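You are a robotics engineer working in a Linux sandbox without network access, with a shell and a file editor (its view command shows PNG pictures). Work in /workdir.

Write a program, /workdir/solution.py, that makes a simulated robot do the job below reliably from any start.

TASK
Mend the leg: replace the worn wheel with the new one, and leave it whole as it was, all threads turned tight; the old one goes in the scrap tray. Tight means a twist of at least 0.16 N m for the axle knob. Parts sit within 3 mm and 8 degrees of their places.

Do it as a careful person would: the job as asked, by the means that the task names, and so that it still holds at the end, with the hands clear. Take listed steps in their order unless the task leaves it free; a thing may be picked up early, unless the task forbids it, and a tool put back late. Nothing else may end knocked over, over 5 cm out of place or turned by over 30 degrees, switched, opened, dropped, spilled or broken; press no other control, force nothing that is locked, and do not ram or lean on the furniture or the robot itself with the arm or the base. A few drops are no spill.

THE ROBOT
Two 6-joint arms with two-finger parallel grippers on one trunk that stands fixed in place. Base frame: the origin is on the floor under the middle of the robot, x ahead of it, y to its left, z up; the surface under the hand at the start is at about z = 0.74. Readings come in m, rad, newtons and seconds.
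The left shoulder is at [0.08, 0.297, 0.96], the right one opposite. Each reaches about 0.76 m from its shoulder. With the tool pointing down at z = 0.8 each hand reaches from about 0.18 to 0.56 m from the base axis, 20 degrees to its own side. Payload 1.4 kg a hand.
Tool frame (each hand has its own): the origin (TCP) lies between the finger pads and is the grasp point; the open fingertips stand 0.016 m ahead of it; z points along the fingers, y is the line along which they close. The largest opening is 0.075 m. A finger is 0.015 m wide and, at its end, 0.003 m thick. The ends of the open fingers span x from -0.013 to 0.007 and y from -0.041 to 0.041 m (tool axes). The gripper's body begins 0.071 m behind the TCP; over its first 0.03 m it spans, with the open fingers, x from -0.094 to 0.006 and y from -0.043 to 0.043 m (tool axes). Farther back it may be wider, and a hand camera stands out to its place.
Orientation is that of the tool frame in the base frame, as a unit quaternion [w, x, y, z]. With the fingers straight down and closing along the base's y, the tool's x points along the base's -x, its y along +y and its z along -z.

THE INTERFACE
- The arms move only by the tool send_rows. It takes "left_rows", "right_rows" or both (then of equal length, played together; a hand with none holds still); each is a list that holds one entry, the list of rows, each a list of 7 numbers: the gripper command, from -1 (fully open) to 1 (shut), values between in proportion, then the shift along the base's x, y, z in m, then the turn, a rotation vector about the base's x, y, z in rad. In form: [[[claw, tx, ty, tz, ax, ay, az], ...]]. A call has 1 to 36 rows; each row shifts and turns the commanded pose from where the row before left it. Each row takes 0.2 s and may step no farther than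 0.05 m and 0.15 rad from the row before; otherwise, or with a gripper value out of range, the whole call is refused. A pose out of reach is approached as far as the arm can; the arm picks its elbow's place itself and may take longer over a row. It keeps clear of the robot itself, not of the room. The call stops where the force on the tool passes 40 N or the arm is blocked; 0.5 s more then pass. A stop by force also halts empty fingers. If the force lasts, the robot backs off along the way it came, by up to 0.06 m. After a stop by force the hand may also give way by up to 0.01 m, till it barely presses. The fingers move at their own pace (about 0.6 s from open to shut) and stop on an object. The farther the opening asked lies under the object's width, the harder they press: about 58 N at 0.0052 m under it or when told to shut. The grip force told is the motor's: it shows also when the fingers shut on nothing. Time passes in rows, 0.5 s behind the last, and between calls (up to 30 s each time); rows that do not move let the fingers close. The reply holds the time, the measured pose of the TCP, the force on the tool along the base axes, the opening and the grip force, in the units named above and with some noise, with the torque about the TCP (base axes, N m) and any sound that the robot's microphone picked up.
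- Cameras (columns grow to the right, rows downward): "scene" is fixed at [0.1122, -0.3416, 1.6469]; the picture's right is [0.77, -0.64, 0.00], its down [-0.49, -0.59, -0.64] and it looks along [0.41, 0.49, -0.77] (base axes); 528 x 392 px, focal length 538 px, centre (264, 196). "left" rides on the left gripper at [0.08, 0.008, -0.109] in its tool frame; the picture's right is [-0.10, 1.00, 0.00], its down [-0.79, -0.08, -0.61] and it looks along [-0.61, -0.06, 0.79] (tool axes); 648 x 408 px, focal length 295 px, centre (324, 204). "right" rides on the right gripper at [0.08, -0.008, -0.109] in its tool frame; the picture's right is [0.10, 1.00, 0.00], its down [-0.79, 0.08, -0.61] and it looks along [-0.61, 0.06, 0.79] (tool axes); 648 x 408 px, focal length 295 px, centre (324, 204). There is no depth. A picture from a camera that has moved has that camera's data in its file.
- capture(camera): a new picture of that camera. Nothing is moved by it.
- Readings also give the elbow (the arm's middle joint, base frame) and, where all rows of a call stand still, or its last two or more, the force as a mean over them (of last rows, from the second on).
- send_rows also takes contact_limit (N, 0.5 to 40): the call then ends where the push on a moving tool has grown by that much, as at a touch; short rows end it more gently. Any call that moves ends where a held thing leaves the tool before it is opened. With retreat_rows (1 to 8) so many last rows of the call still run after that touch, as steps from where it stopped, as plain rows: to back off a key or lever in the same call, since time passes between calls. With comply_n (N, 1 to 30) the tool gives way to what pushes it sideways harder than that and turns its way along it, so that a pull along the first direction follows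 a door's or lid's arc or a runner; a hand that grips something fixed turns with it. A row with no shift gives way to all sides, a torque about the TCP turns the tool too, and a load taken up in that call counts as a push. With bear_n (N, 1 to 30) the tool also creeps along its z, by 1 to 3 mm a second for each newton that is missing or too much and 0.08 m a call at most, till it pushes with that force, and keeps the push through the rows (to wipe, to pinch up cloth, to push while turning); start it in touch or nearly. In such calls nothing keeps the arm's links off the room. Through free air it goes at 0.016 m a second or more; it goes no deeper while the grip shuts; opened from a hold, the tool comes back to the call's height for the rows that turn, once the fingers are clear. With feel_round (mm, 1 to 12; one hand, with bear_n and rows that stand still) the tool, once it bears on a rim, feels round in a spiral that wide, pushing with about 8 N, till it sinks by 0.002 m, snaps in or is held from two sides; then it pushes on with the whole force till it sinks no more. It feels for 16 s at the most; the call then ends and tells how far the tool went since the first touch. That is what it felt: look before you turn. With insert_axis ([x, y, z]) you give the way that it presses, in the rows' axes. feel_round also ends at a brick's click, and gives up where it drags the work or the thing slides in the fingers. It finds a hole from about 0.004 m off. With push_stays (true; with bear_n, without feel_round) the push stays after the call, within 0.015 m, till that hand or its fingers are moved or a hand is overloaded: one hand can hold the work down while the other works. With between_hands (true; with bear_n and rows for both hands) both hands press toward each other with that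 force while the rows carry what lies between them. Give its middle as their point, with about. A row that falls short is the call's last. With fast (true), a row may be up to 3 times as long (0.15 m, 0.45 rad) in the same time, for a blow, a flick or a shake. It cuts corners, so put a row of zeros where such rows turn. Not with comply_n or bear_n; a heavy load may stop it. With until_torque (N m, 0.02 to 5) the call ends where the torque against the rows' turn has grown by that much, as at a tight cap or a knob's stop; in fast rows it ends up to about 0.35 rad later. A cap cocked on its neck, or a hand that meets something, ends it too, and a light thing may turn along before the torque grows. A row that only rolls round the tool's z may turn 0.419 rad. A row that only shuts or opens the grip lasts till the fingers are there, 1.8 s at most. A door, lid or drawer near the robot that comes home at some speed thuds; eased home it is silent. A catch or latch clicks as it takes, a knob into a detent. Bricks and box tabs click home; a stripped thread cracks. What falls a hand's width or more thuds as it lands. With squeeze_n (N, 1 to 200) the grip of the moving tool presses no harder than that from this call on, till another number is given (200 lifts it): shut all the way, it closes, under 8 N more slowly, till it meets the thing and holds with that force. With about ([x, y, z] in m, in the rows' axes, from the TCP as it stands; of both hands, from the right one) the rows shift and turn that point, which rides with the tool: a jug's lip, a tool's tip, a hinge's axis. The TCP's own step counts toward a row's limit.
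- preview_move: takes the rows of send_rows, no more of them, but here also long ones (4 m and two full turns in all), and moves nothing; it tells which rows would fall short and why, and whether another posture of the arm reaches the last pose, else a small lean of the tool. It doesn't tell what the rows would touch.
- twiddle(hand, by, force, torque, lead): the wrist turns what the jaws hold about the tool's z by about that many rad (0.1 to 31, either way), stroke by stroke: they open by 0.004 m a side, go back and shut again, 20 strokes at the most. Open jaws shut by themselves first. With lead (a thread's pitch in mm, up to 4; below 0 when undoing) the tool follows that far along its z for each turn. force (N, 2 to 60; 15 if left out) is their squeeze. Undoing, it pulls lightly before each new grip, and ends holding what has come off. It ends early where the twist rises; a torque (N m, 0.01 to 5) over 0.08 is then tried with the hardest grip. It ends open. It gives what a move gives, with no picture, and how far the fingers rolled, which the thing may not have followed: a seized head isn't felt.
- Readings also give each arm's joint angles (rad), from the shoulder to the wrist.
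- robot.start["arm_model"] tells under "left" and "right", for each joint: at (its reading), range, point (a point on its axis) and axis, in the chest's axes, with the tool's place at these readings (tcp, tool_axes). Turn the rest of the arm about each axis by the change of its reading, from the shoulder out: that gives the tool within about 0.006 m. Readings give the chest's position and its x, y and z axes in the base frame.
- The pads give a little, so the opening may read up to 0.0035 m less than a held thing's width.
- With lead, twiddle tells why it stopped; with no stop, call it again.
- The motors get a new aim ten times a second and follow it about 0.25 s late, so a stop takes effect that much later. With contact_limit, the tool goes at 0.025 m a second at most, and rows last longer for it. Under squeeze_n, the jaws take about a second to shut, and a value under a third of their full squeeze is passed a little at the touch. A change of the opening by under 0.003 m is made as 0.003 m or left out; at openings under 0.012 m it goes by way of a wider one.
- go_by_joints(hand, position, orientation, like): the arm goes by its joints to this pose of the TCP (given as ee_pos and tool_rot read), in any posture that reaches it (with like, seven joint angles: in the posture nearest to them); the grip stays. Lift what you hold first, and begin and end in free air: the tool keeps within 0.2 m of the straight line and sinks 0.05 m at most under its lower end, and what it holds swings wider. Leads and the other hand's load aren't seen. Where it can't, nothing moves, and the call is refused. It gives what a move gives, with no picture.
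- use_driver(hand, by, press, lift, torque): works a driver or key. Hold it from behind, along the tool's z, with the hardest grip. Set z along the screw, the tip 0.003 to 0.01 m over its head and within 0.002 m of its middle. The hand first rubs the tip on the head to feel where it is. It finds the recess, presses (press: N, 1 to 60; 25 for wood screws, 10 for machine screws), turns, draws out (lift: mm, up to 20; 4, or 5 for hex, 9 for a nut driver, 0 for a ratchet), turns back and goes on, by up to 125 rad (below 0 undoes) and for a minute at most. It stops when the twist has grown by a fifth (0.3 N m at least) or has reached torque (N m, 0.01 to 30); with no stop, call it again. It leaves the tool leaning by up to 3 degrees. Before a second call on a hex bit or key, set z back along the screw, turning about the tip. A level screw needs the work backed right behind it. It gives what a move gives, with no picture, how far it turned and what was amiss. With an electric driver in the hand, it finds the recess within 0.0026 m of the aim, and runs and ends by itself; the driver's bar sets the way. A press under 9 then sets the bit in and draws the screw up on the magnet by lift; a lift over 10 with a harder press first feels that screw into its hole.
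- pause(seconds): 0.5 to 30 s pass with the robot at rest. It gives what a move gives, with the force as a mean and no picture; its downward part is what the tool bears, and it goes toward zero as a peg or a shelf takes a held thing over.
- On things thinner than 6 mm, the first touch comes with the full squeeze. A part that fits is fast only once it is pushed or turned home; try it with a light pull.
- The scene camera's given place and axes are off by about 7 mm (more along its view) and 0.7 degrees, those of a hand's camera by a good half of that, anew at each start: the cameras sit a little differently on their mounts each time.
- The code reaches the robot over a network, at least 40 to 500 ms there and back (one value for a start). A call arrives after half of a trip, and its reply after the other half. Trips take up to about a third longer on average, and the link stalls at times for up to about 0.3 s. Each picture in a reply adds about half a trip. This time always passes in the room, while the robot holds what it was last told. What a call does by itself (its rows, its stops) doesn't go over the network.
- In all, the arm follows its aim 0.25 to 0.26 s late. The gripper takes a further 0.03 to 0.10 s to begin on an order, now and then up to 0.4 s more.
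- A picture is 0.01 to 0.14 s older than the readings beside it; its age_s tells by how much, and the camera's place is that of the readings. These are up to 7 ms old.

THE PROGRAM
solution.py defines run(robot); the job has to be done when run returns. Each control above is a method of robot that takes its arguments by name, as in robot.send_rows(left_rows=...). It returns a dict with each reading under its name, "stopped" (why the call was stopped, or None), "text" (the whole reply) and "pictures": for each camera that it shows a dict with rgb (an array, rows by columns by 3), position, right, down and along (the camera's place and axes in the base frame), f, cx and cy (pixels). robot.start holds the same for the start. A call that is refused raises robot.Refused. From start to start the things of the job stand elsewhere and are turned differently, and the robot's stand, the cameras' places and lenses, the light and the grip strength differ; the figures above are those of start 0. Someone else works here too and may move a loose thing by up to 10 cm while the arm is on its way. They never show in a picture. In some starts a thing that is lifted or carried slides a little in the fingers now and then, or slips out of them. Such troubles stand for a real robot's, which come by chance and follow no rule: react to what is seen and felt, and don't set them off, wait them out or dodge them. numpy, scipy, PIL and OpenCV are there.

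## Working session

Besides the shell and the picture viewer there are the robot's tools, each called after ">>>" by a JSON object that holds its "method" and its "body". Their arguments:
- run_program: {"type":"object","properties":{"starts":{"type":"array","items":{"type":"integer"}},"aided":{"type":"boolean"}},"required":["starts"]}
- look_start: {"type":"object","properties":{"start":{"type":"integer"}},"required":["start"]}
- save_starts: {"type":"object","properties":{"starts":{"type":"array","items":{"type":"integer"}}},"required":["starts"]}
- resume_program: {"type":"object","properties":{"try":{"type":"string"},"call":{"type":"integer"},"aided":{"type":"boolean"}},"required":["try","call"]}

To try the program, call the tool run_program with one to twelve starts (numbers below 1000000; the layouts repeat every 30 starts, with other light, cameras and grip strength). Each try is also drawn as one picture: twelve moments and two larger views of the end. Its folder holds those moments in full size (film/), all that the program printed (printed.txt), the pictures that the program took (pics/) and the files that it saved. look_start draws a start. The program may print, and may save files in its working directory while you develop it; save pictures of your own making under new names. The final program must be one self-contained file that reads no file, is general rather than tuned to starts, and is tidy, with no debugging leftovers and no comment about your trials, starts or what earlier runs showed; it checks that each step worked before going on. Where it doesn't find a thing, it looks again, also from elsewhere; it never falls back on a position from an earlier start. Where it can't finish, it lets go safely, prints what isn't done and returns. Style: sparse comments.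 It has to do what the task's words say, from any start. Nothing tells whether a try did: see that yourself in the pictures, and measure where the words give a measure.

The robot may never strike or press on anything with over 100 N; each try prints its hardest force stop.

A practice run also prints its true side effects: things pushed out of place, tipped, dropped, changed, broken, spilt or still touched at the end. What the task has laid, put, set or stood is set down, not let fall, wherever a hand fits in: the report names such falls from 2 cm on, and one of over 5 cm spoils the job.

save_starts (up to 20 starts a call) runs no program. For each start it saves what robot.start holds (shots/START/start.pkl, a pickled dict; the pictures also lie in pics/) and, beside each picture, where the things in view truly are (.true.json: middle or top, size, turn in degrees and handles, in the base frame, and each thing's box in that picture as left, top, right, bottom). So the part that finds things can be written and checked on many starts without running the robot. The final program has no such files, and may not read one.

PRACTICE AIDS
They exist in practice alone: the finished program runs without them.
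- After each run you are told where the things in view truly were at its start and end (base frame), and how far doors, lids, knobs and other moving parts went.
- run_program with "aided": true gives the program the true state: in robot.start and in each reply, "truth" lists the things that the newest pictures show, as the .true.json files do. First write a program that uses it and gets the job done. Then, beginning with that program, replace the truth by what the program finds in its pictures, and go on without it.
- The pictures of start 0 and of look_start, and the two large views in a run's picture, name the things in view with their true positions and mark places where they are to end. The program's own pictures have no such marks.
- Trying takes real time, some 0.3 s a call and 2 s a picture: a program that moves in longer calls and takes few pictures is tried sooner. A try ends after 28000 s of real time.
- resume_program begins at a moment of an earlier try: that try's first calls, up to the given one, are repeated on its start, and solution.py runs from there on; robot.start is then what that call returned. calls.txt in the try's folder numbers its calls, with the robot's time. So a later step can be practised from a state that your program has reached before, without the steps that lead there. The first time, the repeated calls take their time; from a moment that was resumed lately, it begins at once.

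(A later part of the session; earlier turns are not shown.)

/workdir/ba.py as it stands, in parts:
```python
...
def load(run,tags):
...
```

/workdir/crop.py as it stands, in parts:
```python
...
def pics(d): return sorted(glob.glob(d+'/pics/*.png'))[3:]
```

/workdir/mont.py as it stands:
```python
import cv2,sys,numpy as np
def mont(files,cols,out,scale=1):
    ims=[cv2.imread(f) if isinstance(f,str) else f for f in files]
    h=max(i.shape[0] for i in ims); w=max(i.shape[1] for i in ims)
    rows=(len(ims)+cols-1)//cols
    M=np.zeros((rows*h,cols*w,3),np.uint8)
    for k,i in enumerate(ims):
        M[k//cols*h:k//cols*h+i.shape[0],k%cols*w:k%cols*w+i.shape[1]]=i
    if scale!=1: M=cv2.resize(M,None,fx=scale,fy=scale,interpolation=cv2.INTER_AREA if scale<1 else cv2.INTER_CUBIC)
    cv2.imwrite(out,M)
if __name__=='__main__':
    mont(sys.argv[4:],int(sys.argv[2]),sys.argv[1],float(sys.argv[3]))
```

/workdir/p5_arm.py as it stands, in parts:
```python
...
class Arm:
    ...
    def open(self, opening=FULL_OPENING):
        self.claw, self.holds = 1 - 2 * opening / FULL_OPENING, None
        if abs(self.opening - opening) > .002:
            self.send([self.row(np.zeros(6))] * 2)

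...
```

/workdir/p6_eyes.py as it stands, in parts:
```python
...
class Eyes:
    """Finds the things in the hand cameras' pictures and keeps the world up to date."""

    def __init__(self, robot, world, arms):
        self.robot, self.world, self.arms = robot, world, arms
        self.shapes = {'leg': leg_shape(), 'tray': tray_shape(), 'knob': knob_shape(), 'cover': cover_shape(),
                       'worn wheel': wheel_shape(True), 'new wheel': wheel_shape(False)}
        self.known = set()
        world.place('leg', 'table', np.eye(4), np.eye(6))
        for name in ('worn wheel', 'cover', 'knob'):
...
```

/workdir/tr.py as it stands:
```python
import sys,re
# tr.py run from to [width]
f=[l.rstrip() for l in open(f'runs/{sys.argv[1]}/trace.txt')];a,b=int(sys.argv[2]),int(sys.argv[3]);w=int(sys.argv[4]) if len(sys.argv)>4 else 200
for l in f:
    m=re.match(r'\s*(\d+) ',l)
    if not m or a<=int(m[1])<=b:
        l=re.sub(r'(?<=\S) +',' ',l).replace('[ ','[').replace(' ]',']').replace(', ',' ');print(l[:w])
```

>>> {"method": "run_program", "body": {"starts": [30,36,39,41,42,43,44,45], "aided": true}}

```text
start 30: the program ran to its end; ended at 1176 s after 608 calls; force stops 0; side effects: none; picture: runs/029_start30/film.png
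truly, at the start (base frame, m): clamped rollator leg middle [0.492, 0.121, 0.803], turned -100.0 degrees; new wheel middle [0.565, 0.387, 0.76], turned -115.0 degrees; hub cover middle [0.48, 0.055, 0.844], turned -100.0 degrees; axle knob middle [0.48, 0.055, 0.862], turned -100.0 degrees; worn wheel middle [0.48, 0.055, 0.817], turned -100.0 degrees; leg scrap top [0.561, -0.167, 0.744], turned -83.0 degrees; scrap tray middle [0.561, -0.167, 0.754], turned -83.0 degrees
truly, at the end (base frame, m): 
calls 608 pics 121 misses 31

start 36: the program ran to its end; ended at 431 s after 187 calls; force stops 0; side effects: none; picture: runs/029_start36/film.png
truly, at the start (base frame, m): clamped rollator leg middle [0.346, -0.003, 0.803], turned -48.0 degrees; new wheel middle [0.406, 0.264, 0.76], turned -94.0 degrees; hub cover middle [0.392, -0.053, 0.844], turned -48.0 degrees; axle knob middle [0.392, -0.053, 0.862], turned -48.0 degrees; worn wheel middle [0.392, -0.053, 0.817], turned -48.0 degrees; leg scrap top [0.452, -0.257, 0.744], turned -99.0 degrees; scrap tray middle [0.452, -0.257, 0.754], turned -99.0 degrees
truly, at the end (base frame, m): clamped rollator leg middle [0.347, -0.003, 0.803], turned -48.0 degrees; new wheel middle [0.406, 0.264, 0.76], turned -94.0 degrees; hub cover middle [0.392, -0.053, 0.844], turned -48.0 degrees; axle knob middle [0.41, -0.142, 0.753], turned 132.0 degrees; worn wheel middle [0.392, -0.053, 0.817], turned -48.0 degrees; leg scrap top [0.452, -0.257, 0.744], turned -99.0 degrees; scrap tray middle [0.452, -0.257, 0.754], turned -99.0 degrees
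Stopped: the knob is not to be seen. Not done: take the knob off, take the cover off, put the worn wheel in the scrap tray, put the new wheel on, put the cover back, screw the knob on tight, make sure that the worn wheel is still in the tray.
calls 187 pics 39 misses 20

start 39: the program ran to its end; ended at 1092 s after 637 calls; force stops 0; side effects: none; picture: runs/029_start39/film.png
truly, at the start (base frame, m): clamped rollator leg middle [0.405, -0.097, 0.803], turned -69.0 degrees; new wheel middle [0.495, 0.189, 0.76], turned -109.0 degrees; hub cover middle [0.429, -0.16, 0.844], turned -69.0 degrees; axle knob middle [0.429, -0.16, 0.862], turned -69.0 degrees; worn wheel middle [0.429, -0.16, 0.817], turned -69.0 degrees; leg scrap top [0.487, -0.364, 0.744], turned -102.0 degrees; scrap tray middle [0.487, -0.364, 0.754], turned -102.0 degrees
truly, at the end (base frame, m): clamped rollator leg middle [0.405, -0.097, 0.803], turned -69.0 degrees; new wheel middle [0.496, 0.189, 0.76], turned -109.0 degrees; hub cover middle [0.364, 0.272, 0.747], turned -131.0 degrees; axle knob middle [0.35, 0.142, 0.749], turned -120.0 degrees; worn wheel middle [0.429, -0.16, 0.817], turned -69.0 degrees; leg scrap top [0.487, -0.364, 0.744], turned -102.0 degrees; scrap tray middle [0.487, -0.364, 0.754], turned -102.0 degrees
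Stopped: the cover does not get to the table. Not done: take the cover off, put the worn wheel in the scrap tray, put the new wheel on, put the cover back, screw the knob on tight, make sure that the worn wheel is still in the tray.
calls 637 pics 128 misses 15

start 41: the program ran to its end; ended at 1043 s after 606 calls; force stops 0; side effects: none; picture: runs/029_start41/film.png
truly, at the start (base frame, m): clamped rollator leg middle [0.447, 0.14, 0.803], turned -143.0 degrees; new wheel middle [0.534, 0.364, 0.76], turned -100.0 degrees; hub cover middle [0.393, 0.099, 0.844], turned -143.0 degrees; axle knob middle [0.393, 0.099, 0.862], turned -143.0 degrees; worn wheel middle [0.393, 0.099, 0.817], turned -143.0 degrees; leg scrap top [0.521, -0.169, 0.744], turned -79.0 degrees; scrap tray middle [0.521, -0.169, 0.754], turned -79.0 degrees
truly, at the end (base frame, m): clamped rollator leg middle [0.447, 0.14, 0.803], turned -143.0 degrees; new wheel middle [0.393, 0.099, 0.817], turned -118.0 degrees; hub cover middle [0.393, 0.099, 0.844], turned -32.0 degrees; axle knob middle [0.451, 0.107, 0.764], turned -94.0 degrees; worn wheel middle [0.518, -0.168, 0.764], turned 180.0 degrees; leg scrap top [0.521, -0.169, 0.744], turned -79.0 degrees; scrap tray middle [0.521, -0.169, 0.754], turned -79.0 degrees
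Stopped: the knob is not to be seen. Not done: screw the knob on tight, make sure that the worn wheel is still in the tray.
calls 606 pics 118 misses 23

start 42: the program ran to its end; ended at 497 s after 291 calls; force stops 0; side effects: none; picture: runs/029_start42/film.png
truly, at the start (base frame, m): clamped rollator leg middle [0.516, 0.083, 0.803], turned -89.0 degrees; new wheel middle [0.475, 0.323, 0.76], turned -98.0 degrees; hub cover middle [0.517, 0.015, 0.844], turned -89.0 degrees; axle knob middle [0.517, 0.015, 0.862], turned -89.0 degrees; worn wheel middle [0.517, 0.015, 0.817], turned -89.0 degrees; leg scrap top [0.511, -0.21, 0.744], turned -91.0 degrees; scrap tray middle [0.511, -0.21, 0.754], turned -91.0 degrees
truly, at the end (base frame, m): clamped rollator leg middle [0.516, 0.083, 0.803], turned -89.0 degrees; new wheel middle [0.475, 0.323, 0.76], turned -98.0 degrees; hub cover middle [0.517, 0.015, 0.844], turned -89.0 degrees; axle knob middle [0.446, 0.069, 0.749], turned 99.0 degrees; worn wheel middle [0.517, 0.015, 0.817], turned -89.0 degrees; leg scrap top [0.511, -0.21, 0.744], turned -91.0 degrees; scrap tray middle [0.511, -0.21, 0.754], turned -91.0 degrees
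Stopped: the knob is not to be seen. Not done: take the knob off, take the cover off, put the worn wheel in the scrap tray, put the new wheel on, put the cover back, screw the knob on tight, make sure that the worn wheel is still in the tray.
calls 291 pics 56 misses 20

start 43: the program ran to its end; ended at 369 s after 218 calls; force stops 0; side effects: none; picture: runs/029_start43/film.png
truly, at the start (base frame, m): clamped rollator leg middle [0.477, -0.016, 0.803], turned -89.0 degrees; new wheel middle [0.565, 0.211, 0.76], turned -81.0 degrees; hub cover middle [0.478, -0.083, 0.844], turned -89.0 degrees; axle knob middle [0.478, -0.083, 0.862], turned -89.0 degrees; worn wheel middle [0.478, -0.083, 0.817], turned -89.0 degrees; leg scrap top [0.573, -0.305, 0.744], turned -74.0 degrees
truly, at the end (base frame, m): clamped rollator leg middle [0.477, -0.016, 0.803], turned -89.0 degrees; axle spacer middle [0.478, -0.083, 0.791], turned -89.0 degrees; new wheel middle [0.565, 0.211, 0.76], turned -81.0 degrees; hub cover middle [0.414, 0.076, 0.759], turned 104.0 degrees; axle knob middle [0.3, -0.163, 0.749], turned -83.0 degrees; worn wheel middle [0.478, -0.083, 0.817], turned -89.0 degrees; leg scrap top [0.573, -0.305, 0.744], turned -74.0 degrees; scrap tray middle [0.573, -0.305, 0.754], turned -74.0 degrees
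Stopped: there is no room for the cover. Not done: take the cover off, put the worn wheel in the scrap tray, put the new wheel on, put the cover back, screw the knob on tight, make sure that the worn wheel is still in the tray.
calls 218 pics 39 misses 3

start 44: the program ran to its end; ended at 838 s after 510 calls; force stops 0; side effects: leg wheel worn was dropped, not set down; picture: runs/029_start44/film.png
truly, at the start (base frame, m): clamped rollator leg middle [0.413, 0.03, 0.803], turned -53.0 degrees; new wheel middle [0.494, 0.285, 0.76], turned -97.0 degrees; hub cover middle [0.454, -0.024, 0.844], turned -53.0 degrees; axle knob middle [0.454, -0.024, 0.862], turned -53.0 degrees; worn wheel middle [0.454, -0.024, 0.817], turned -53.0 degrees; leg scrap top [0.47, -0.257, 0.744], turned -83.0 degrees; scrap tray middle [0.47, -0.257, 0.754], turned -83.0 degrees
truly, at the end (base frame, m): clamped rollator leg middle [0.413, 0.03, 0.803], turned -53.0 degrees; new wheel middle [0.454, -0.024, 0.817], turned -137.0 degrees; hub cover middle [0.454, -0.024, 0.844], turned -84.0 degrees; axle knob middle [0.454, -0.024, 0.869], turned -28.0 degrees; worn wheel middle [0.469, -0.255, 0.764], turned -170.0 degrees; leg scrap top [0.47, -0.257, 0.744], turned -83.0 degrees; rollator leg leaflet middle [0.73, -0.021, 0.873], turned -84.0 degrees; scrap tray middle [0.47, -0.257, 0.754], turned -83.0 degrees
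calls 510 pics 97 misses 5

start 45: the program ran to its end; ended at 677 s after 468 calls; force stops 0; side effects: leg wheel worn was dropped, not set down; picture: runs/029_start45/film.png
truly, at the start (base frame, m): clamped rollator leg middle [0.479, 0.032, 0.803], turned -99.0 degrees; new wheel middle [0.444, 0.255, 0.76], turned -91.0 degrees; hub cover middle [0.469, -0.034, 0.844], turned -99.0 degrees; axle knob middle [0.469, -0.034, 0.862], turned -99.0 degrees; worn wheel middle [0.469, -0.034, 0.817], turned -99.0 degrees; leg scrap top [0.42, -0.231, 0.744], turned -101.0 degrees; scrap tray middle [0.42, -0.231, 0.754], turned -101.0 degrees
truly, at the end (base frame, m): clamped rollator leg middle [0.479, 0.032, 0.803], turned -99.0 degrees; axle spacer middle [0.469, -0.034, 0.791], turned -66.0 degrees; new wheel middle [0.431, 0.036, 0.781], turned -85.0 degrees; hub cover middle [0.281, -0.101, 0.747], turned -30.0 degrees; axle knob middle [0.282, 0.001, 0.749], turned -65.0 degrees; worn wheel middle [0.417, -0.234, 0.764], turned -152.0 degrees; leg scrap top [0.42, -0.231, 0.744], turned -101.0 degrees; scrap tray middle [0.42, -0.231, 0.754], turned -101.0 degrees
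Stopped: there is no room for the new wheel. Not done: put the new wheel on, put the cover back, screw the knob on tight, make sure that the worn wheel is still in the tray.
calls 468 pics 82 misses 5
```

```bash
cd /workdir; for s in 30 36 39 41 42 43 44 45; do echo == $s; grep -h "FOUND\|turn_over\|Trace" runs/029_start$s/trace.txt | sed 's/  */ /g; s/array//; s/\. / /g' | cut -c1-170; done
```

```text
== 30
150 FOUND 145 knob from (([ 317., 142., 771.]), False) true [0.317, 0.141, 0.749] 0 est [ 318 141 741.] 1 table True
228 FOUND 202 cover from (([ 374., 50., 936.]), True) true [0.59, -0.032, 0.747] 180 est [593 -29 753.] 179 table True
242 turn_over right 
253 FOUND 246 cover from (([570., -46., 885.]), False) true [0.573, -0.041, 0.865] 179 stale est [572 -38 754.] 179 table True
269 turn_over right 
365 FOUND 327 worn wheel from (([ 476., 44., 952.]), False) true [0.411, -0.062, 0.76] 180 est [411 -62 740.] 0 table True
401 FOUND 395 worn wheel from (([ 556., -171., 789.]), False) true [0.558, -0.168, 0.764] 180 est [ 558 -170 745.] 1 table True
519 FOUND 508 cover from None true [0.3, 0.001, 0.747] 0 stale est [269 -45 741.] 0 table True
== 36
187 FOUND 144 knob from (([ 340., -140., 938.]), True) true [0.41, -0.142, 0.753] 41 est [ 409 200 778.] 180 table False
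== 39
147 FOUND 141 knob from (([ 317., -321., 808.]), False) true [0.319, -0.32, 0.749] 0 est [ 311 -323 742.] 1 table True
167 FOUND 152 knob from None true [0.316, -0.242, 0.749] 0 est [ 309 -243 742.] 0 table True
192 FOUND 186 knob from (([ 316., -307., 937.]), True) true [0.331, -0.308, 0.927] 44 stale est [ 499 -374 758.] 179 table True
207 turn_over right 
274 FOUND 268 cover from (([ 307., -304., 937.]), True) true [0.321, -0.306, 0.931] 49 stale est [ 322 -258 756.] 179 table True
293 turn_over right 
325 FOUND 319 cover from (([ 338., 233., 945.]), True) true [0.364, 0.272, 0.747] 180 est [ 355 273 756.] 179 table True
377 FOUND 366 cover from None true [0.364, 0.272, 0.747] 180 est [ 348 276 756.] 179 table True
429 FOUND 418 cover from None true [0.364, 0.272, 0.747] 180 est [ 348 277 756.] 180 table True
481 FOUND 470 cover from None true [0.364, 0.272, 0.747] 180 est [ 348 277 756.] 179 table True
533 FOUND 522 cover from None true [0.364, 0.272, 0.747] 180 est [ 347 277 756.] 179 table True
585 FOUND 574 cover from None true [0.364, 0.272, 0.747] 180 est [ 347 277 756.] 179 table True
637 FOUND 626 cover from None true [0.364, 0.272, 0.747] 180 est [ 347 277 756.] 179 table True
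== 41
139 FOUND 132 knob from (([277., -44., 782.]), False) true [0.296, -0.041, 0.749] 0 est [293 -42 742.] 1 table True
204 FOUND 198 cover from (([ 359., 280., 931.]), True) true [0.449, 0.245, 0.747] 0 est [ 445 252 740.] 0 table True
232 FOUND 226 cover from (([ 357., 278., 929.]), True) true [0.522, 0.279, 0.747] 180 est [ 522 286 751.] 179 table True
247 turn_over left 
310 FOUND 305 worn wheel from (([ 390., 101., 933.]), False) true [0.393, 0.099, 0.817] 0 est [ 388 101 799.] 0 leg True
330 FOUND 325 worn wheel from (([ 387., 97., 870.]), False) true [0.393, 0.099, 0.817] 0 est [ 390 101 799.] 0 leg True
405 FOUND 395 new wheel from (([ 388., 103., 945.]), False) true [0.299, 0.059, 0.762] 172 est [ 298 64 743.] 8 table True
606 FOUND 559 knob from (([ 385., 107., 922.]), True) true [0.451, 0.107, 0.764] 180 est [ 591 -136 777.] 180 table False
== 42
290 FOUND 251 knob from (([ 415., 77., 936.]), True) true [0.446, 0.069, 0.749] 0 est [719 -55 777.] 180 table False
== 43
185 FOUND 180 cover from (([304., -22., 938.]), True) true [0.412, 0.076, 0.759] 90 est [ 419 83 759.] 90 table True
== 44
189 FOUND 184 cover from (([280., -46., 862.]), False) true [0.296, -0.035, 0.747] 0 est [296 -34 741.] 0 table True
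245 FOUND 240 worn wheel from None true [0.454, -0.024, 0.817] 0 est [454 -24 797.] 0 leg True
269 FOUND 263 worn wheel from (([ 463., -188., 942.]), False) true [0.46, -0.199, 0.779] 25 est [ 458 -191 762.] 25 table True
338 FOUND 332 new wheel from (([451., -19., 937.]), False) true [0.454, -0.025, 0.817] 0 est [451 -21 799.] 0 leg True
360 FOUND 354 new wheel from (([449., -24., 924.]), False) true [0.454, -0.024, 0.817] 0 est [451 -22 797.] 0 leg True
== 45
187 FOUND 181 cover from (([ 360., 59., 936.]), True) true [0.424, 0.126, 0.747] 180 est [ 423 126 756.] 179 table True
204 turn_over left 
216 FOUND 210 cover from (([ 410., 130., 937.]), True) true [0.441, 0.158, 0.756] 130 est [ 436 159 763.] 129 table True
232 turn_over left 
298 FOUND 293 worn wheel from (([ 415., -235., 904.]), False) true [0.414, -0.232, 0.764] 0 est [ 415 -234 745.] 1 table True
325 FOUND 319 worn wheel from (([ 415., -233., 939.]), False) true [0.414, -0.231, 0.764] 0 est [ 415 -232 745.] 1 table True
393 FOUND 379 new wheel from (([ 437., 253., 912.]), False) true [0.32, 0.255, 0.76] 180 est [ 322 253 741.] 0 table True
419 FOUND 413 new wheel from (([ 436., 25., 940.]), False) true [0.438, 0.044, 0.781] 148 est [ 451 41 767.] 32 table True
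```

```bash
cd /workdir && python tr.py 029_start39 325 367 210 | cut -c1-210 | head -60
```

```text
325 see l cover 0.81/52 | in leg [-427.1 92.8 14.3] lean 179.1 yaw 69.1 | true [364. 272. 740.] tilt 180 yaw -131.0 est [354.9 272.8 755.9] -0.0
325 FOUND 319 cover from (array([338. 233. 945.]) True) true [0.364 0.272 0.747] 180 est [355. 273. 756.] 179 table True
325 plan cover
325 -> left 8 66
325 withdraw right
325 take left cover
325 grasp left cover
326 approach left cover [-0.006 0.008 -0.005]
327 l t620 n2 at [320. 236.9 918.] az-13.8 lag [2.3 0.8 0.] [0.2 0.2 0.1] f [-0.4 -0.1 0.1] [0.01 -0.01 0.0] w60.0
328 l t623 n16 at [364.5 275.7 910.7] az42.6 lag [4. -4.4 -6.5] [3.2 -9.4 -6.9] f [-1.6 -0.5 -0.7] [0.05 -0.17 -0.01] w60.0
329 l t624 n4 at [355.9 275.6 832.7] az48.4 lag [-5.6 -5.3 2.] [1. 0.9 -1.7] f [-3.9 -0.8 0.6] [-0.03 -0.08 0.01] w60.0
331 see l cover 0.81/40 innov [1.7 4.3 2.7] [-0.7 -1.2 0.1] | in leg [-429.4 92.2 14.7] lean 179.3 yaw 68.7 | true [364. 272. 740.] tilt 180 yaw -131.0 est [349.8 276.2 756.2] -0.0
332 l t628 n2 at [353.7 279.7 793.7] az48.7 lag [-2.6 -4.2 2.6] [0.6 1.1 -1.4] f [-2.2 0.7 1.3] [-0.02 0.0 0.03] w60.0
334 see l cover 0.84/45 innov [0.4 0.2 0.8] [-0.5 -0.3 0.] | in leg [-429.4 92.2 14.5] lean 179.3 yaw 68.6 | true [364. 272. 740.] tilt 180 yaw -131.0 est [349.3 276.2 756.2] -0.0
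335 l t632 n1 at [353.1 280. 765.4] az48.6 lag [-2.7 -4.1 4.2] [0.4 1.1 -1.5] f [-0.4 -0.9 1.8] [0.07 -0.17 0.05] w60.0 {'contact_limit': 9}
337 see l cover 0.86/47 innov [-0.1 0.1 0.5] [0.1 -0.2 0.] | in leg [-429.4 92.3 14.3] lean 179.4 yaw 68.6 | true [364. 272. 740.] tilt 180 yaw -131.0 est [349.3 276.3 755.9] -0.0
338 l t635 n1 at [354.5 281.1 765.1] az49.3 lag [-1.3 -3. 4.3] [-0.1 0.9 -0.8] f [-1.9 -1.5 1.6] [0.02 -0.05 -0.01] w60.0
339 l t636 n1 at [355. 280.5 765.2] az50.0 lag [-0.8 -3.6 4.5] [-0.6 0.8 -0.2] f [-0.6 -2.4 2.6] [0.12 -0.27 -0.1] w60.0
340 l t637 n1 at [354.7 281.3 764.3] az50.1 lag [-1.1 -2.8 3.6] [-0.7 0.2 -0.2] f [0.2 -1.8 3.9] [0.35 -0.24 -0.25] w59.7
341 approach left cover [-0.004 0.009 -0.005]
342 l t638 n4 at [351.1 289.7 820.6] az65.0 lag [-2.1 4.1 -10.] [1.3 0.1 -0.2] f [1.2 0.8 -1.3] [0.0 0.02 -0.04] w60.0
344 see l cover 0.84/41 innov [-0.3 1. -0.4] [0.4 -0. -0.] | in leg [-429.5 92. 14.8] lean 179.3 yaw 68.6 | true [364. 272. 740.] tilt 180 yaw -131.0 est [348.3 276.6 756.3] -0.0
345 l t642 n1 at [351.8 290. 788.6] az65.3 lag [-0.6 4.4 -2.4] [1.1 -0.2 0.2] f [-0.7 -1.0 0.3] [0.0 -0.03 0.04] w60.0
347 see l cover 0.85/47 innov [0.3 0.4 -0.1] [0.5 -0. -0.] | in leg [-429.6 91.9 14.8] lean 179.3 yaw 68.5 | true [364. 272. 740.] tilt 180 yaw -131.0 est [348.1 276.7 756.4] -0.0
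348 l t646 n1 at [352. 290. 762.] az65.3 lag [-0.1 4.4 1.] [1.4 -0.3 0.2] f [-1.6 -0.4 3.2] [0.25 -0.23 0.1] w60.0 {'contact_limit': 9}
350 see l cover 0.82/47 innov [0. -0.1 0.4] [0.3 0.1 0.] | in leg [-429.6 92. 14.7] lean 179.2 yaw 68.5 | true [364. 272. 740.] tilt 180 yaw -131.0 est [348.1 276.7 756.3] -0.0
351 l t649 n1 at [353.9 288.2 763.1] az65.4 lag [1.7 2.3 2.3] [0.4 -0.5 0.2] f [-1.1 0.4 4.6] [0.58 -0.07 0.0] w60.0
352 l t650 n1 at [354.6 287.8 763.5] az65.6 lag [2.3 1.9 2.7] [0.2 -0.3 0.4] f [0.8 1.5 4.6] [0.47 -0.09 -0.07] w60.0
353 l t651 n1 at [354.5 287.5 763.4] az65.5 lag [2.2 1.6 2.5] [0.1 -0.2 0.3] f [-2.5 0.7 4.7] [0.44 -0.29 0.25] w59.7
354 approach left cover [-0.002 0.01 -0.005]
355 l t652 n5 at [345.5 282.3 823.3] az79.2 lag [-4.2 -4.2 -7.8] [-0.3 0.5 -0.9] f [0.5 -0.5 -1.5] [0.03 0.02 -0.05] w60.0
357 see l cover 0.85/43 innov [-0.5 0.6 -0.3] [0.1 -0.1 -0.] | in leg [-429.6 91.8 15.] lean 179.1 yaw 68.5 | true [364. 272. 740.] tilt 180 yaw -131.0 est [347.6 276.7 756.6] -0.0
358 l t656 n2 at [346.8 282.8 790.4] az79.1 lag [-2.6 -4.1 -1.] [-0. 0. -1.] f [1.0 1.1 -0.8] [0.05 0.03 -0.01] w60.0
360 see l cover 0.88/45 innov [0.2 0. -0.1] [0.2 -0. -0.] | in leg [-429.6 91.8 15.] lean 179.1 yaw 68.5 | true [364. 272. 740.] tilt 180 yaw -131.0 est [347.6 276.8 756.6] -0.0
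361 l t660 n1 at [346.8 284. 765.2] az79.5 lag [-2.5 -2.8 3.8] [-0.1 -0. -0.7] f [-1.9 0.4 5.1] [0.38 -0.15 0.12] w60.0 {'contact_limit': 9}
363 see l cover 0.90/50 innov [0. 0.8 0.5] [0.2 -0. 0.] | in leg [-429.6 91.7 14.9] lean 179.1 yaw 68.5 | true [364. 272. 740.] tilt 180 yaw -131.0 est [347.3 276.9 756.4] -0.0
364 l t663 n1 at [347.4 283.8 766.3] az79.9 lag [-1.7 -3.1 5.1] [-0.7 0.2 -0.3] f [-2.4 -2.0 4.9] [0.34 -0.23 0.07] w60.0
365 l t664 n1 at [347.6 284.1 766.8] az79.9 lag [-1.5 -2.9 5.5] [-1.1 0.2 -0.3] f [-2.8 -0.4 6.1] [0.68 -0.37 0.15] w59.7
366 l t665 n1 at [348. 284.5 766.5] az80.0 lag [-1.1 -2.4 5.2] [-1.2 0. -0.3] f [-2.3 -1.3 9.7] [0.77 -0.47 0.16] w59.7
366 refind left cover
367 l t666 n2 at [345.9 284.4 767.3] az80.4 lag [-3.3 -2.5 6.] [-1.1 0.9 0.2] f [-4.6 -0.8 8.8] [0.8 -0.54 0.23] w74.5
```

```bash
cd /workdir && python tr.py 029_start43 185 205 190; python tr.py 029_start45 419 450 190;  python tr.py 029_start44 228 241 190
```

```text
185 see r cover 0.60/45 | in leg [-166.6 -55.3 18.5] lean 90.5 yaw -77.1 | true [412. 76. 752.] tilt 90 yaw 104.0 est [419. 83.1 758.5] -165.7
185 FOUND 180 cover from (array([304. -22. 938.]) True) true [0.412 0.076 0.759] 90 est [419. 83. 759.] 90 table True
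185 plan cover
185 -> left 8 66
185 withdraw right
186 r t328 n11 at [296.8 -248.7 1015.8] az9.9 lag [0.2 1.1 0.] [-0.1 -0.5 -0.3] f [-0.6 -0.1 -0.8] [0.03 -0.02 -0.03] w75.0
186 take left cover
186 grasp left cover
187 approach left cover [-0.011 0.0 0.014]
188 l t330 n2 at [296.9 250.7 1015.4] az-11.2 lag [-0.2 1.1 0.2] [0.3 0.2 -0.1] f [0.3 0.1 0.2] [0.02 0.0 0.04] w60.1
189 l t333 n11 at [407. 81.2 918.8] az14.6 lag [0.5 0.3 0.8] [0. 0.3 0.] f [-0.6 0.9 -0.4] [-0.02 0.01 -0.02] w60.1
190 l t334 n4 at [408.2 77.2 839.2] az14.6 lag [2.5 -2.4 -0.3] [-0.4 -0.2 0.2] f [-1.9 2.1 0.4] [0.0 0.02 -0.05] w60.1
192 see l cover 0.74/91 innov [-0.9 7.7 4.3] [-0.3 0.4 0.1] | in leg [-162.8 -57.2 20.5] lean 90.9 yaw -76.9 | true [412. 76. 752.] tilt 90 yaw 104.0 est [416.3 79.3 760.2] -165.5
193 l t337 n2 at [402. 74.3 801.7] az14.4 lag [-1. -1.5 0.8] [-0.1 -0. -0.1] f [-0.8 0.5 1.4] [-0.03 0.03 0.02] w60.1
195 see l cover 0.72/89 innov [-0.3 0.3 0.5] [0.3 -0.4 0.1] | in leg [-162.6 -57.4 20.6] lean 90.7 yaw -77.0 | true [412. 76. 752.] tilt 90 yaw 104.0 est [416. 79.1 760.3] -165.6
196 l t341 n1 at [401.4 74.5 774.5] az14.4 lag [-1.1 -0.8 3.4] [-0.3 -0.2 0.1] f [0.8 -1.5 0.6] [0.03 0.01 -0.02] w60.1 {'contact_limit': 9}
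198 see l cover 0.66/77 innov [-0.3 -0.6 -0.3] [0.2 -0.2 0.1] | in leg [-162.7 -57. 20.2] lean 90.6 yaw -77.1 | true [412. 76. 752.] tilt 90 yaw 104.0 est [416.5 79.2 760.] -165.7
199 l t343 n1 at [402. 75.2 771.1] az14.2 lag [-0.6 0.4 0.2] [0.1 0.2 0.] f [0.5 1.0 0.6] [0.04 0.03 0.03] w60.1
199 clasp left cover
200 l t346 n3 at [402.9 74. 771.2] az14.1 lag [0.3 -0.9 0.3] [-0.2 -0.1 -0.1] f [-0.2 0.1 0.9] [-0.01 0.0 0.01] w38.9 {'squeeze_n': 30}
201 l t346 n2 at [402.4 75.9 802.1] az14.1 lag [-0.5 2.1 -4.1] [0.4 0.4 0.1] f [0.8 -0.5 -1.6] [-0.03 0.0 -0.03] w38.9
201 set_down left
201 free_spot left []
201 finish
201 set_down left
201 free_spot left []
201 sink [0.402 0.076 0.74]
202 l t352 n1 at [403.2 76.1 801.6] az14.1 lag [0.8 0.2 3.6] [0. -0.1 -0.] f [0.0 0.4 0.4] [0.02 -0.03 0.0] w38.9
203 l t353 n1 at [403.8 75.9 798.8] az14.2 lag [1.5 -0. 4.7] [-0.1 -0.1 0.1] f [-0.1 -0.5 -0.2] [0.05 -0.01 0.01] w38.9
204 l t354 n1 at [402.9 76.2 791.7] az14.1 lag [0.4 0.1 1.7] [0.3 0.4 -0.1] f [-2.1 1.7 0.4] [0.01 -0.04 0.02] w38.9
205 l t354 n1 at [403.3 76. 788.7] az14.1 lag [1. 0.1 2.6] [0.3 0.4 -0.1] f [0.1 0.3 0.1] [0.0 0.0 -0.01] w38.9
419 see l new wheel 0.71/148 | in leg [-72.9 -31.3 26.7] lean 32.1 yaw -130.4 | true [438. 44. 761.] tilt 148 yaw -87.0 est [451.3 40.6 767.4] 130.3
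419 FOUND 413 new wheel from (array([436. 25. 940.]) False) true [0.438 0.044 0.781] 148 est [451. 41. 767.] 32 table True
419 plan new wheel [0.471 -0.036 0.798]
419 -> right 22 36
419 withdraw left
420 l t642 n13 at [302.1 246.3 1018.4] az-10.1 lag [5.4 -3.6 2.6] [0.3 -1.7 -0.] f [1.3 -1.4 1.0] [0.02 0.02 -0.01] w74.9
420 take right new wheel
420 grasp right new wheel
421 approach right new wheel [0.001 0.002 0.046]
422 r t647 n16 at [426.1 38.9 921.8] az6.0 lag [0.6 -0.4 3.8] [-0.1 0.4 0.] f [-1.2 -2.1 -0.9] [0.01 -0.04 0.01] w53.8
423 r t648 n2 at [426.2 40.7 880.7] az5.9 lag [0.7 1.4 5.2] [-0.2 0.4 -0.1] f [0.6 0.8 1.2] [0.01 0.06 0.03] w53.8
425 see r new wheel 0.65/129 innov [4.3 -1.2 -0.4] [-0.6 -0.7 -0.] | in leg [-75.5 -32.7 25.9] lean 32.1 yaw -130.4 | true [438. 44. 761.] tilt 148 yaw -87.0 est [450.1 43.3 766.5] 130.5
426 r t650 n2 at [424.3 42.4 838.2] az6.3 lag [-0.3 1.1 3.6] [-0. 0.3 0.1] f [-0.1 -2.7 1.3] [-0.05 0.0 0.02] w53.8
428 see r new wheel 0.69/181 innov [0.4 0.1 -0.4] [-0. -0.1 -0.] | in leg [-75.6 -32.7 25.7] lean 32.1 yaw -130.4 | true [438. 44. 761.] tilt 148 yaw -87.0 est [450. 43.4 766.2] 130.5
429 r t654 n1 at [424.1 42. 807.4] az6.4 lag [-0.3 0.6 3.2] [0. 0.1 0.] f [0.0 -0.5 1.0] [-0.03 0.0 0.0] w53.8 {'contact_limit': 9}
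431 see r new wheel 0.59/178 innov [-0.3 0.2 -0.4] [0. -0. 0.] | in leg [-75.5 -32.6 25.6] lean 32.1 yaw -130.4 | true [438. 44. 761.] tilt 148 yaw -87.0 est [450.1 43.3 766.1] 130.5
432 r t657 n1 at [424.6 41.8 805.6] az6.3 lag [0.3 0.3 1.4] [0.1 0.1 -0.] f [0.1 0.2 -0.6] [-0.03 -0.01 -0.02] w53.8
432 clasp right new wheel
433 r t658 n3 at [424. 41.6 804.5] az6.4 lag [-0.5 0.3 0.3] [-0.1 0.1 0.] f [-1.5 -1.9 2.8] [-0.02 0.18 0.04] w33.0 {'squeeze_n': 55}
434 r t659 n2 at [418.5 35.2 826.2] az6.4 lag [-5.3 -6.7 -13.4] [-1.8 1.6 -0.] f [1.0 2.6 -3.0] [-0.01 0.03 -0.02] w33.0
434 mount right
434 withdraw left
435 l t660 n1 at [300.4 247.3 1019.1] az-9.9 lag [3.6 -3.2 3.3] [-0. -1.8 0.1] f [1.0 0.0 2.0] [0.05 0.08 0.0] w74.9
435 set_down right
435 free_spot right []
436 >> right hand would fall short: row 1 2 3 (row 1: the arm would meet the other arm; short by 0.039 m and 0.244 rad; another posture of the arm reaches the last pose)
437 >> right hand would fall short: row 1 2 3 (row 1: the arm would meet the other arm; short by 0.042 m and 0.384 rad; another posture of the arm reaches the last pose)
438 >> right hand would fall short: row 1 2 3 (row 1: the arm would meet the other arm; short by 0.042 m and 0.175 rad; another posture of the arm reaches the last pose)
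439 >> right hand would fall short: row 1 2 3 (row 1: the arm would meet the other arm; short by 0.057 m and 0.349 rad; another posture of the arm reaches the last pose)
440 >> right hand would fall short: row 1 2 3 (row 1: the arm would meet the other arm; short by 0.058 m and 0.332 rad; another posture of the arm reaches the last pose)
441 >> right hand would fall short: row 1 2 3 (row 1: the arm would meet the other arm; short by 0.054 m and 0.471 rad; another posture of the arm reaches the last pose)
442 >> right hand would fall short: row 1 2 (row 1: the arm would meet the other arm; short by 0.067 m and 0.262 rad; another posture of the arm reaches the last pose)
443 >> right hand would fall short: row 1 2 (row 1: the arm would meet the other arm; short by 0.066 m and 0.244 rad; another posture of the arm reaches the last pose)
444 >> right hand would fall short: row 1 2 3 (row 1: the arm would meet the other arm; short by 0.052 m and 0.419 rad; another posture of the arm reaches the last pose)
444 finish
444 withdraw left
445 l t661 n1 at [300.2 247.5 1018.7] az-9.9 lag [3.3 -3.1 2.9] [0.1 -1.7 0.1] f [0.9 -0.8 0.1] [-0.01 0.0 0.01] w74.9
445 set_down right
445 free_spot right []
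446 >> right hand would fall short: row 1 2 3 (row 1: the arm would meet the other arm; short by 0.039 m and 0.244 rad; another posture of the arm reaches the last pose)
447 >> right hand would fall short: row 1 2 3 (row 1: the arm would meet the other arm; short by 0.043 m and 0.401 rad; another posture of the arm reaches the last pose)
448 >> right hand would fall short: row 1 2 3 (row 1: the arm would meet the other arm; short by 0.043 m and 0.192 rad; another posture of the arm reaches the last pose)
449 >> right hand would fall short: row 1 2 3 (row 1: the arm would meet the other arm; short by 0.057 m and 0.349 rad; another posture of the arm reaches the last pose)
450 >> right hand would fall short: row 1 2 3 (row 1: the arm would meet the other arm; short by 0.056 m and 0.332 rad; another posture of the arm reaches the last pose)
228 r t416 n17 at [453.3 -28.1 914.2] az34.3 lag [0.9 -1.6 0.1] [-0.1 -0.2 -0.6] f [-1.4 -1.9 -1.0] [0.0 -0.05 -0.01] w54.0
230 see r leg 0.57/252 innov [-0.3 -0.5 -0.2] [-0.1 0.1 -0.1] | true [413. 30. 803.] tilt 0 yaw -53.0 est [453.8 -23.6 740.8] -53.2
230 see r worn wheel 0.57/162 innov [-0. -0. -0.1] [-0.1 0. -2.] | in leg [-0. 0. 57.] lean 0.0 yaw -1.8 | true [454. -24. 797.] tilt 0 yaw -53.0 est [453.9 -23.7 797.8] -55.0
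231 r t420 n3 at [451.7 -26.7 875.6] az33.5 lag [0.2 -1.4 1.6] [0.1 -0.3 0.3] f [3.3 2.1 0.5] [-0.04 -0.01 0.02] w54.0
233 see r leg 0.54/255 innov [0.4 -0.3 0.5] [-0.1 -0. -0.2] | true [413. 30. 803.] tilt 0 yaw -53.0 est [453.8 -23.6 740.9] -53.2
233 see r worn wheel 0.51/157 innov [-0. -0.1 0.] [-0.2 0. 2.3] | in leg [-0. 0. 57.] lean 0.1 yaw -2.1 | true [454. -24. 797.] tilt 0 yaw -53.0 est [453.9 -23.7 797.8] -55.3
234 r t424 n1 at [451. -26.3 846.7] az33.1 lag [-0.3 -1.3 2.6] [0.2 -0.4 0.2] f [-1.5 -2.3 -0.3] [0.01 0.06 0.03] w54.0 {'contact_limit': 9}
236 see r leg 0.51/244 innov [0.4 -0.5 -0.3] [-0.1 -0.1 -0.2] | true [413. 30. 803.] tilt 0 yaw -53.0 est [453.8 -23.6 740.9] -53.2
236 see r worn wheel 0.52/147 innov [0. -0.1 -0.1] [-0.2 0.1 0.9] | in leg [-0. 0. 57.] lean 0.1 yaw -2.5 | true [454. -24. 797.] tilt 0 yaw -53.0 est [453.9 -23.7 797.9] -55.7
237 r t428 n1 at [450.8 -25.9 842.1] az32.5 lag [-0.6 -0.9 -2.] [-0.1 0.1 -0.1] f [-3.6 -1.9 0.3] [-0.01 -0.06 -0.04] w54.0
238 r t429 n1 at [451.7 -24.7 844.2] az32.5 lag [0.1 0.5 0.1] [-0. 0.2 -0.] f [-2.1 -2.4 0.5] [0.02 -0.01 0.0] w54.0
238 clasp right worn wheel
239 r t430 n3 at [453. -24.4 844.5] az32.5 lag [1.3 0.9 0.4] [-0.1 -0.1 -0.] f [1.7 1.7 1.2] [0.02 0.02 0.01] w32.9 {'squeeze_n': 55}
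239 draw_up right
240 >> ['stopped in row 4 (right hand): the held thing left the tool; the commanded pose is now the measured one']
240 refind right worn wheel
241 r t436 n2 at [453.9 -24.6 902.7] az32.2 lag [0. -0.2 0.4] [0. 0. -0.1] f [2.2 -0.2 -0.3] [0.0 0.01 0.01] w74.5
```

```bash
cd /workdir && cat > pics.py <<'E'
# pics.py out cols scale RUN:from:to[:hand] ... -> montage of raw captures
import pickle,sys,numpy as np,cv2
from mont import mont
ims=[]
for a in sys.argv[4:]:
    w=a.split(':');d=pickle.load(open(f'runs/{w[0]}/log.pkl','rb'))['log']
    for i in range(int(w[1])-1,min(int(w[2]),len(d))):
        n,k,r=d[i]
        if n=='capture' and (len(w)<4 or k['camera'][0]==w[3]):
            im=np.ascontiguousarray(r['pictures'][k['camera']]['rgb'][:300,:,::-1]);cv2.putText(im,f'{w[0]} {i+1}',(5,292),0,.5,(0,255,255),1);ims.append(im)
mont(ims,int(sys.argv[2]),sys.argv[1],float(sys.argv[3]));print(len(ims))
E
python tr.py 029_start36 144 187 120 | grep "MISS . knob 0\|see\|inspect"; python tr.py 029_start41 559 606 120 | grep "MISS . knob 0\|see\|inspect"; python tr.py 029_start42 251 291 120 | grep "MISS . knob 0\|see\|inspect";python pics.py /tmp/m.jpg 2 1 029_start36:145:158 029_start41:560:572 029_start42:252:264
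```

```text
147 inspect right knob [0.339 -0.142 0.896]
151 MISS r knob 0.57/27
154 MISS r knob 0.50/27
155 MISS l knob 0.49/26
158 see r knob 0.53/35 | in leg [73.3 -42.1 3.4] lean 42.3 yaw -12.6 | true [410. -142. 744.] tilt 41 yaw 132.0 est [407
158 inspect right knob [0.407 -0.136 0.744]
162 MISS r knob 0.46/38
166 MISS l knob 0.43/30
170 MISS r knob 0.51/16
174 MISS l knob 0.55/15
178 see r knob 0.61/44 | in leg [73.9 -42.5 1.6] lean 39.1 yaw -12.1 | true [410. -142. 744.] tilt 41 yaw 132.0 est [407
178 inspect right knob [0.407 -0.137 0.742]
182 MISS r knob 0.38/33
186 MISS l knob 0.42/22
565 MISS l knob 0.28/17 innov [-0.9 0.8 18.6] [0.1 -0. -14.6]
565 inspect left knob [0.39 0.105 0.881]
569 MISS l knob 0.40/41
572 MISS l knob 0.36/24
574 MISS r knob 0.37/34
577 MISS l knob 0.33/37
581 see r knob 0.61/29 | in leg [517.1 396.5 25.8] lean 37.3 yaw 49.6 | true [451. 107. 755.] tilt 180 yaw -94.0 est [23
581 inspect right knob [0.231 -0.529 0.766]
585 MISS r knob 0.74/36
589 see l knob 0.86/18 | in leg [-135.3 -9.9 21.6] lean 46.4 yaw 84.9 | true [451. 107. 755.] tilt 180 yaw -94.0 est [48
589 inspect left knob [0.489 0.195 0.76]
593 MISS l knob 0.30/31
597 MISS r knob 0.54/19
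601 MISS l knob 0.37/35
605 MISS r knob 0.68/15
254 inspect left knob [0.422 0.072 0.9]
258 MISS l knob 0.40/31
261 MISS l knob 0.55/15
262 MISS r knob 0.52/22
265 MISS l knob 0.47/24
269 see r knob 0.79/55 | in leg [-58.6 -71.5 -0.8] lean 1.3 yaw 69.7 | true [446. 69. 740.] tilt 0 yaw 99.0 est [459.4 6
269 inspect right knob [0.459 0.066 0.739]
273 MISS r knob 0.45/31
277 MISS l knob 0.58/24
281 MISS r knob 0.35/17
285 MISS l knob 0.55/21
289 MISS r knob 0.45/29
10
```

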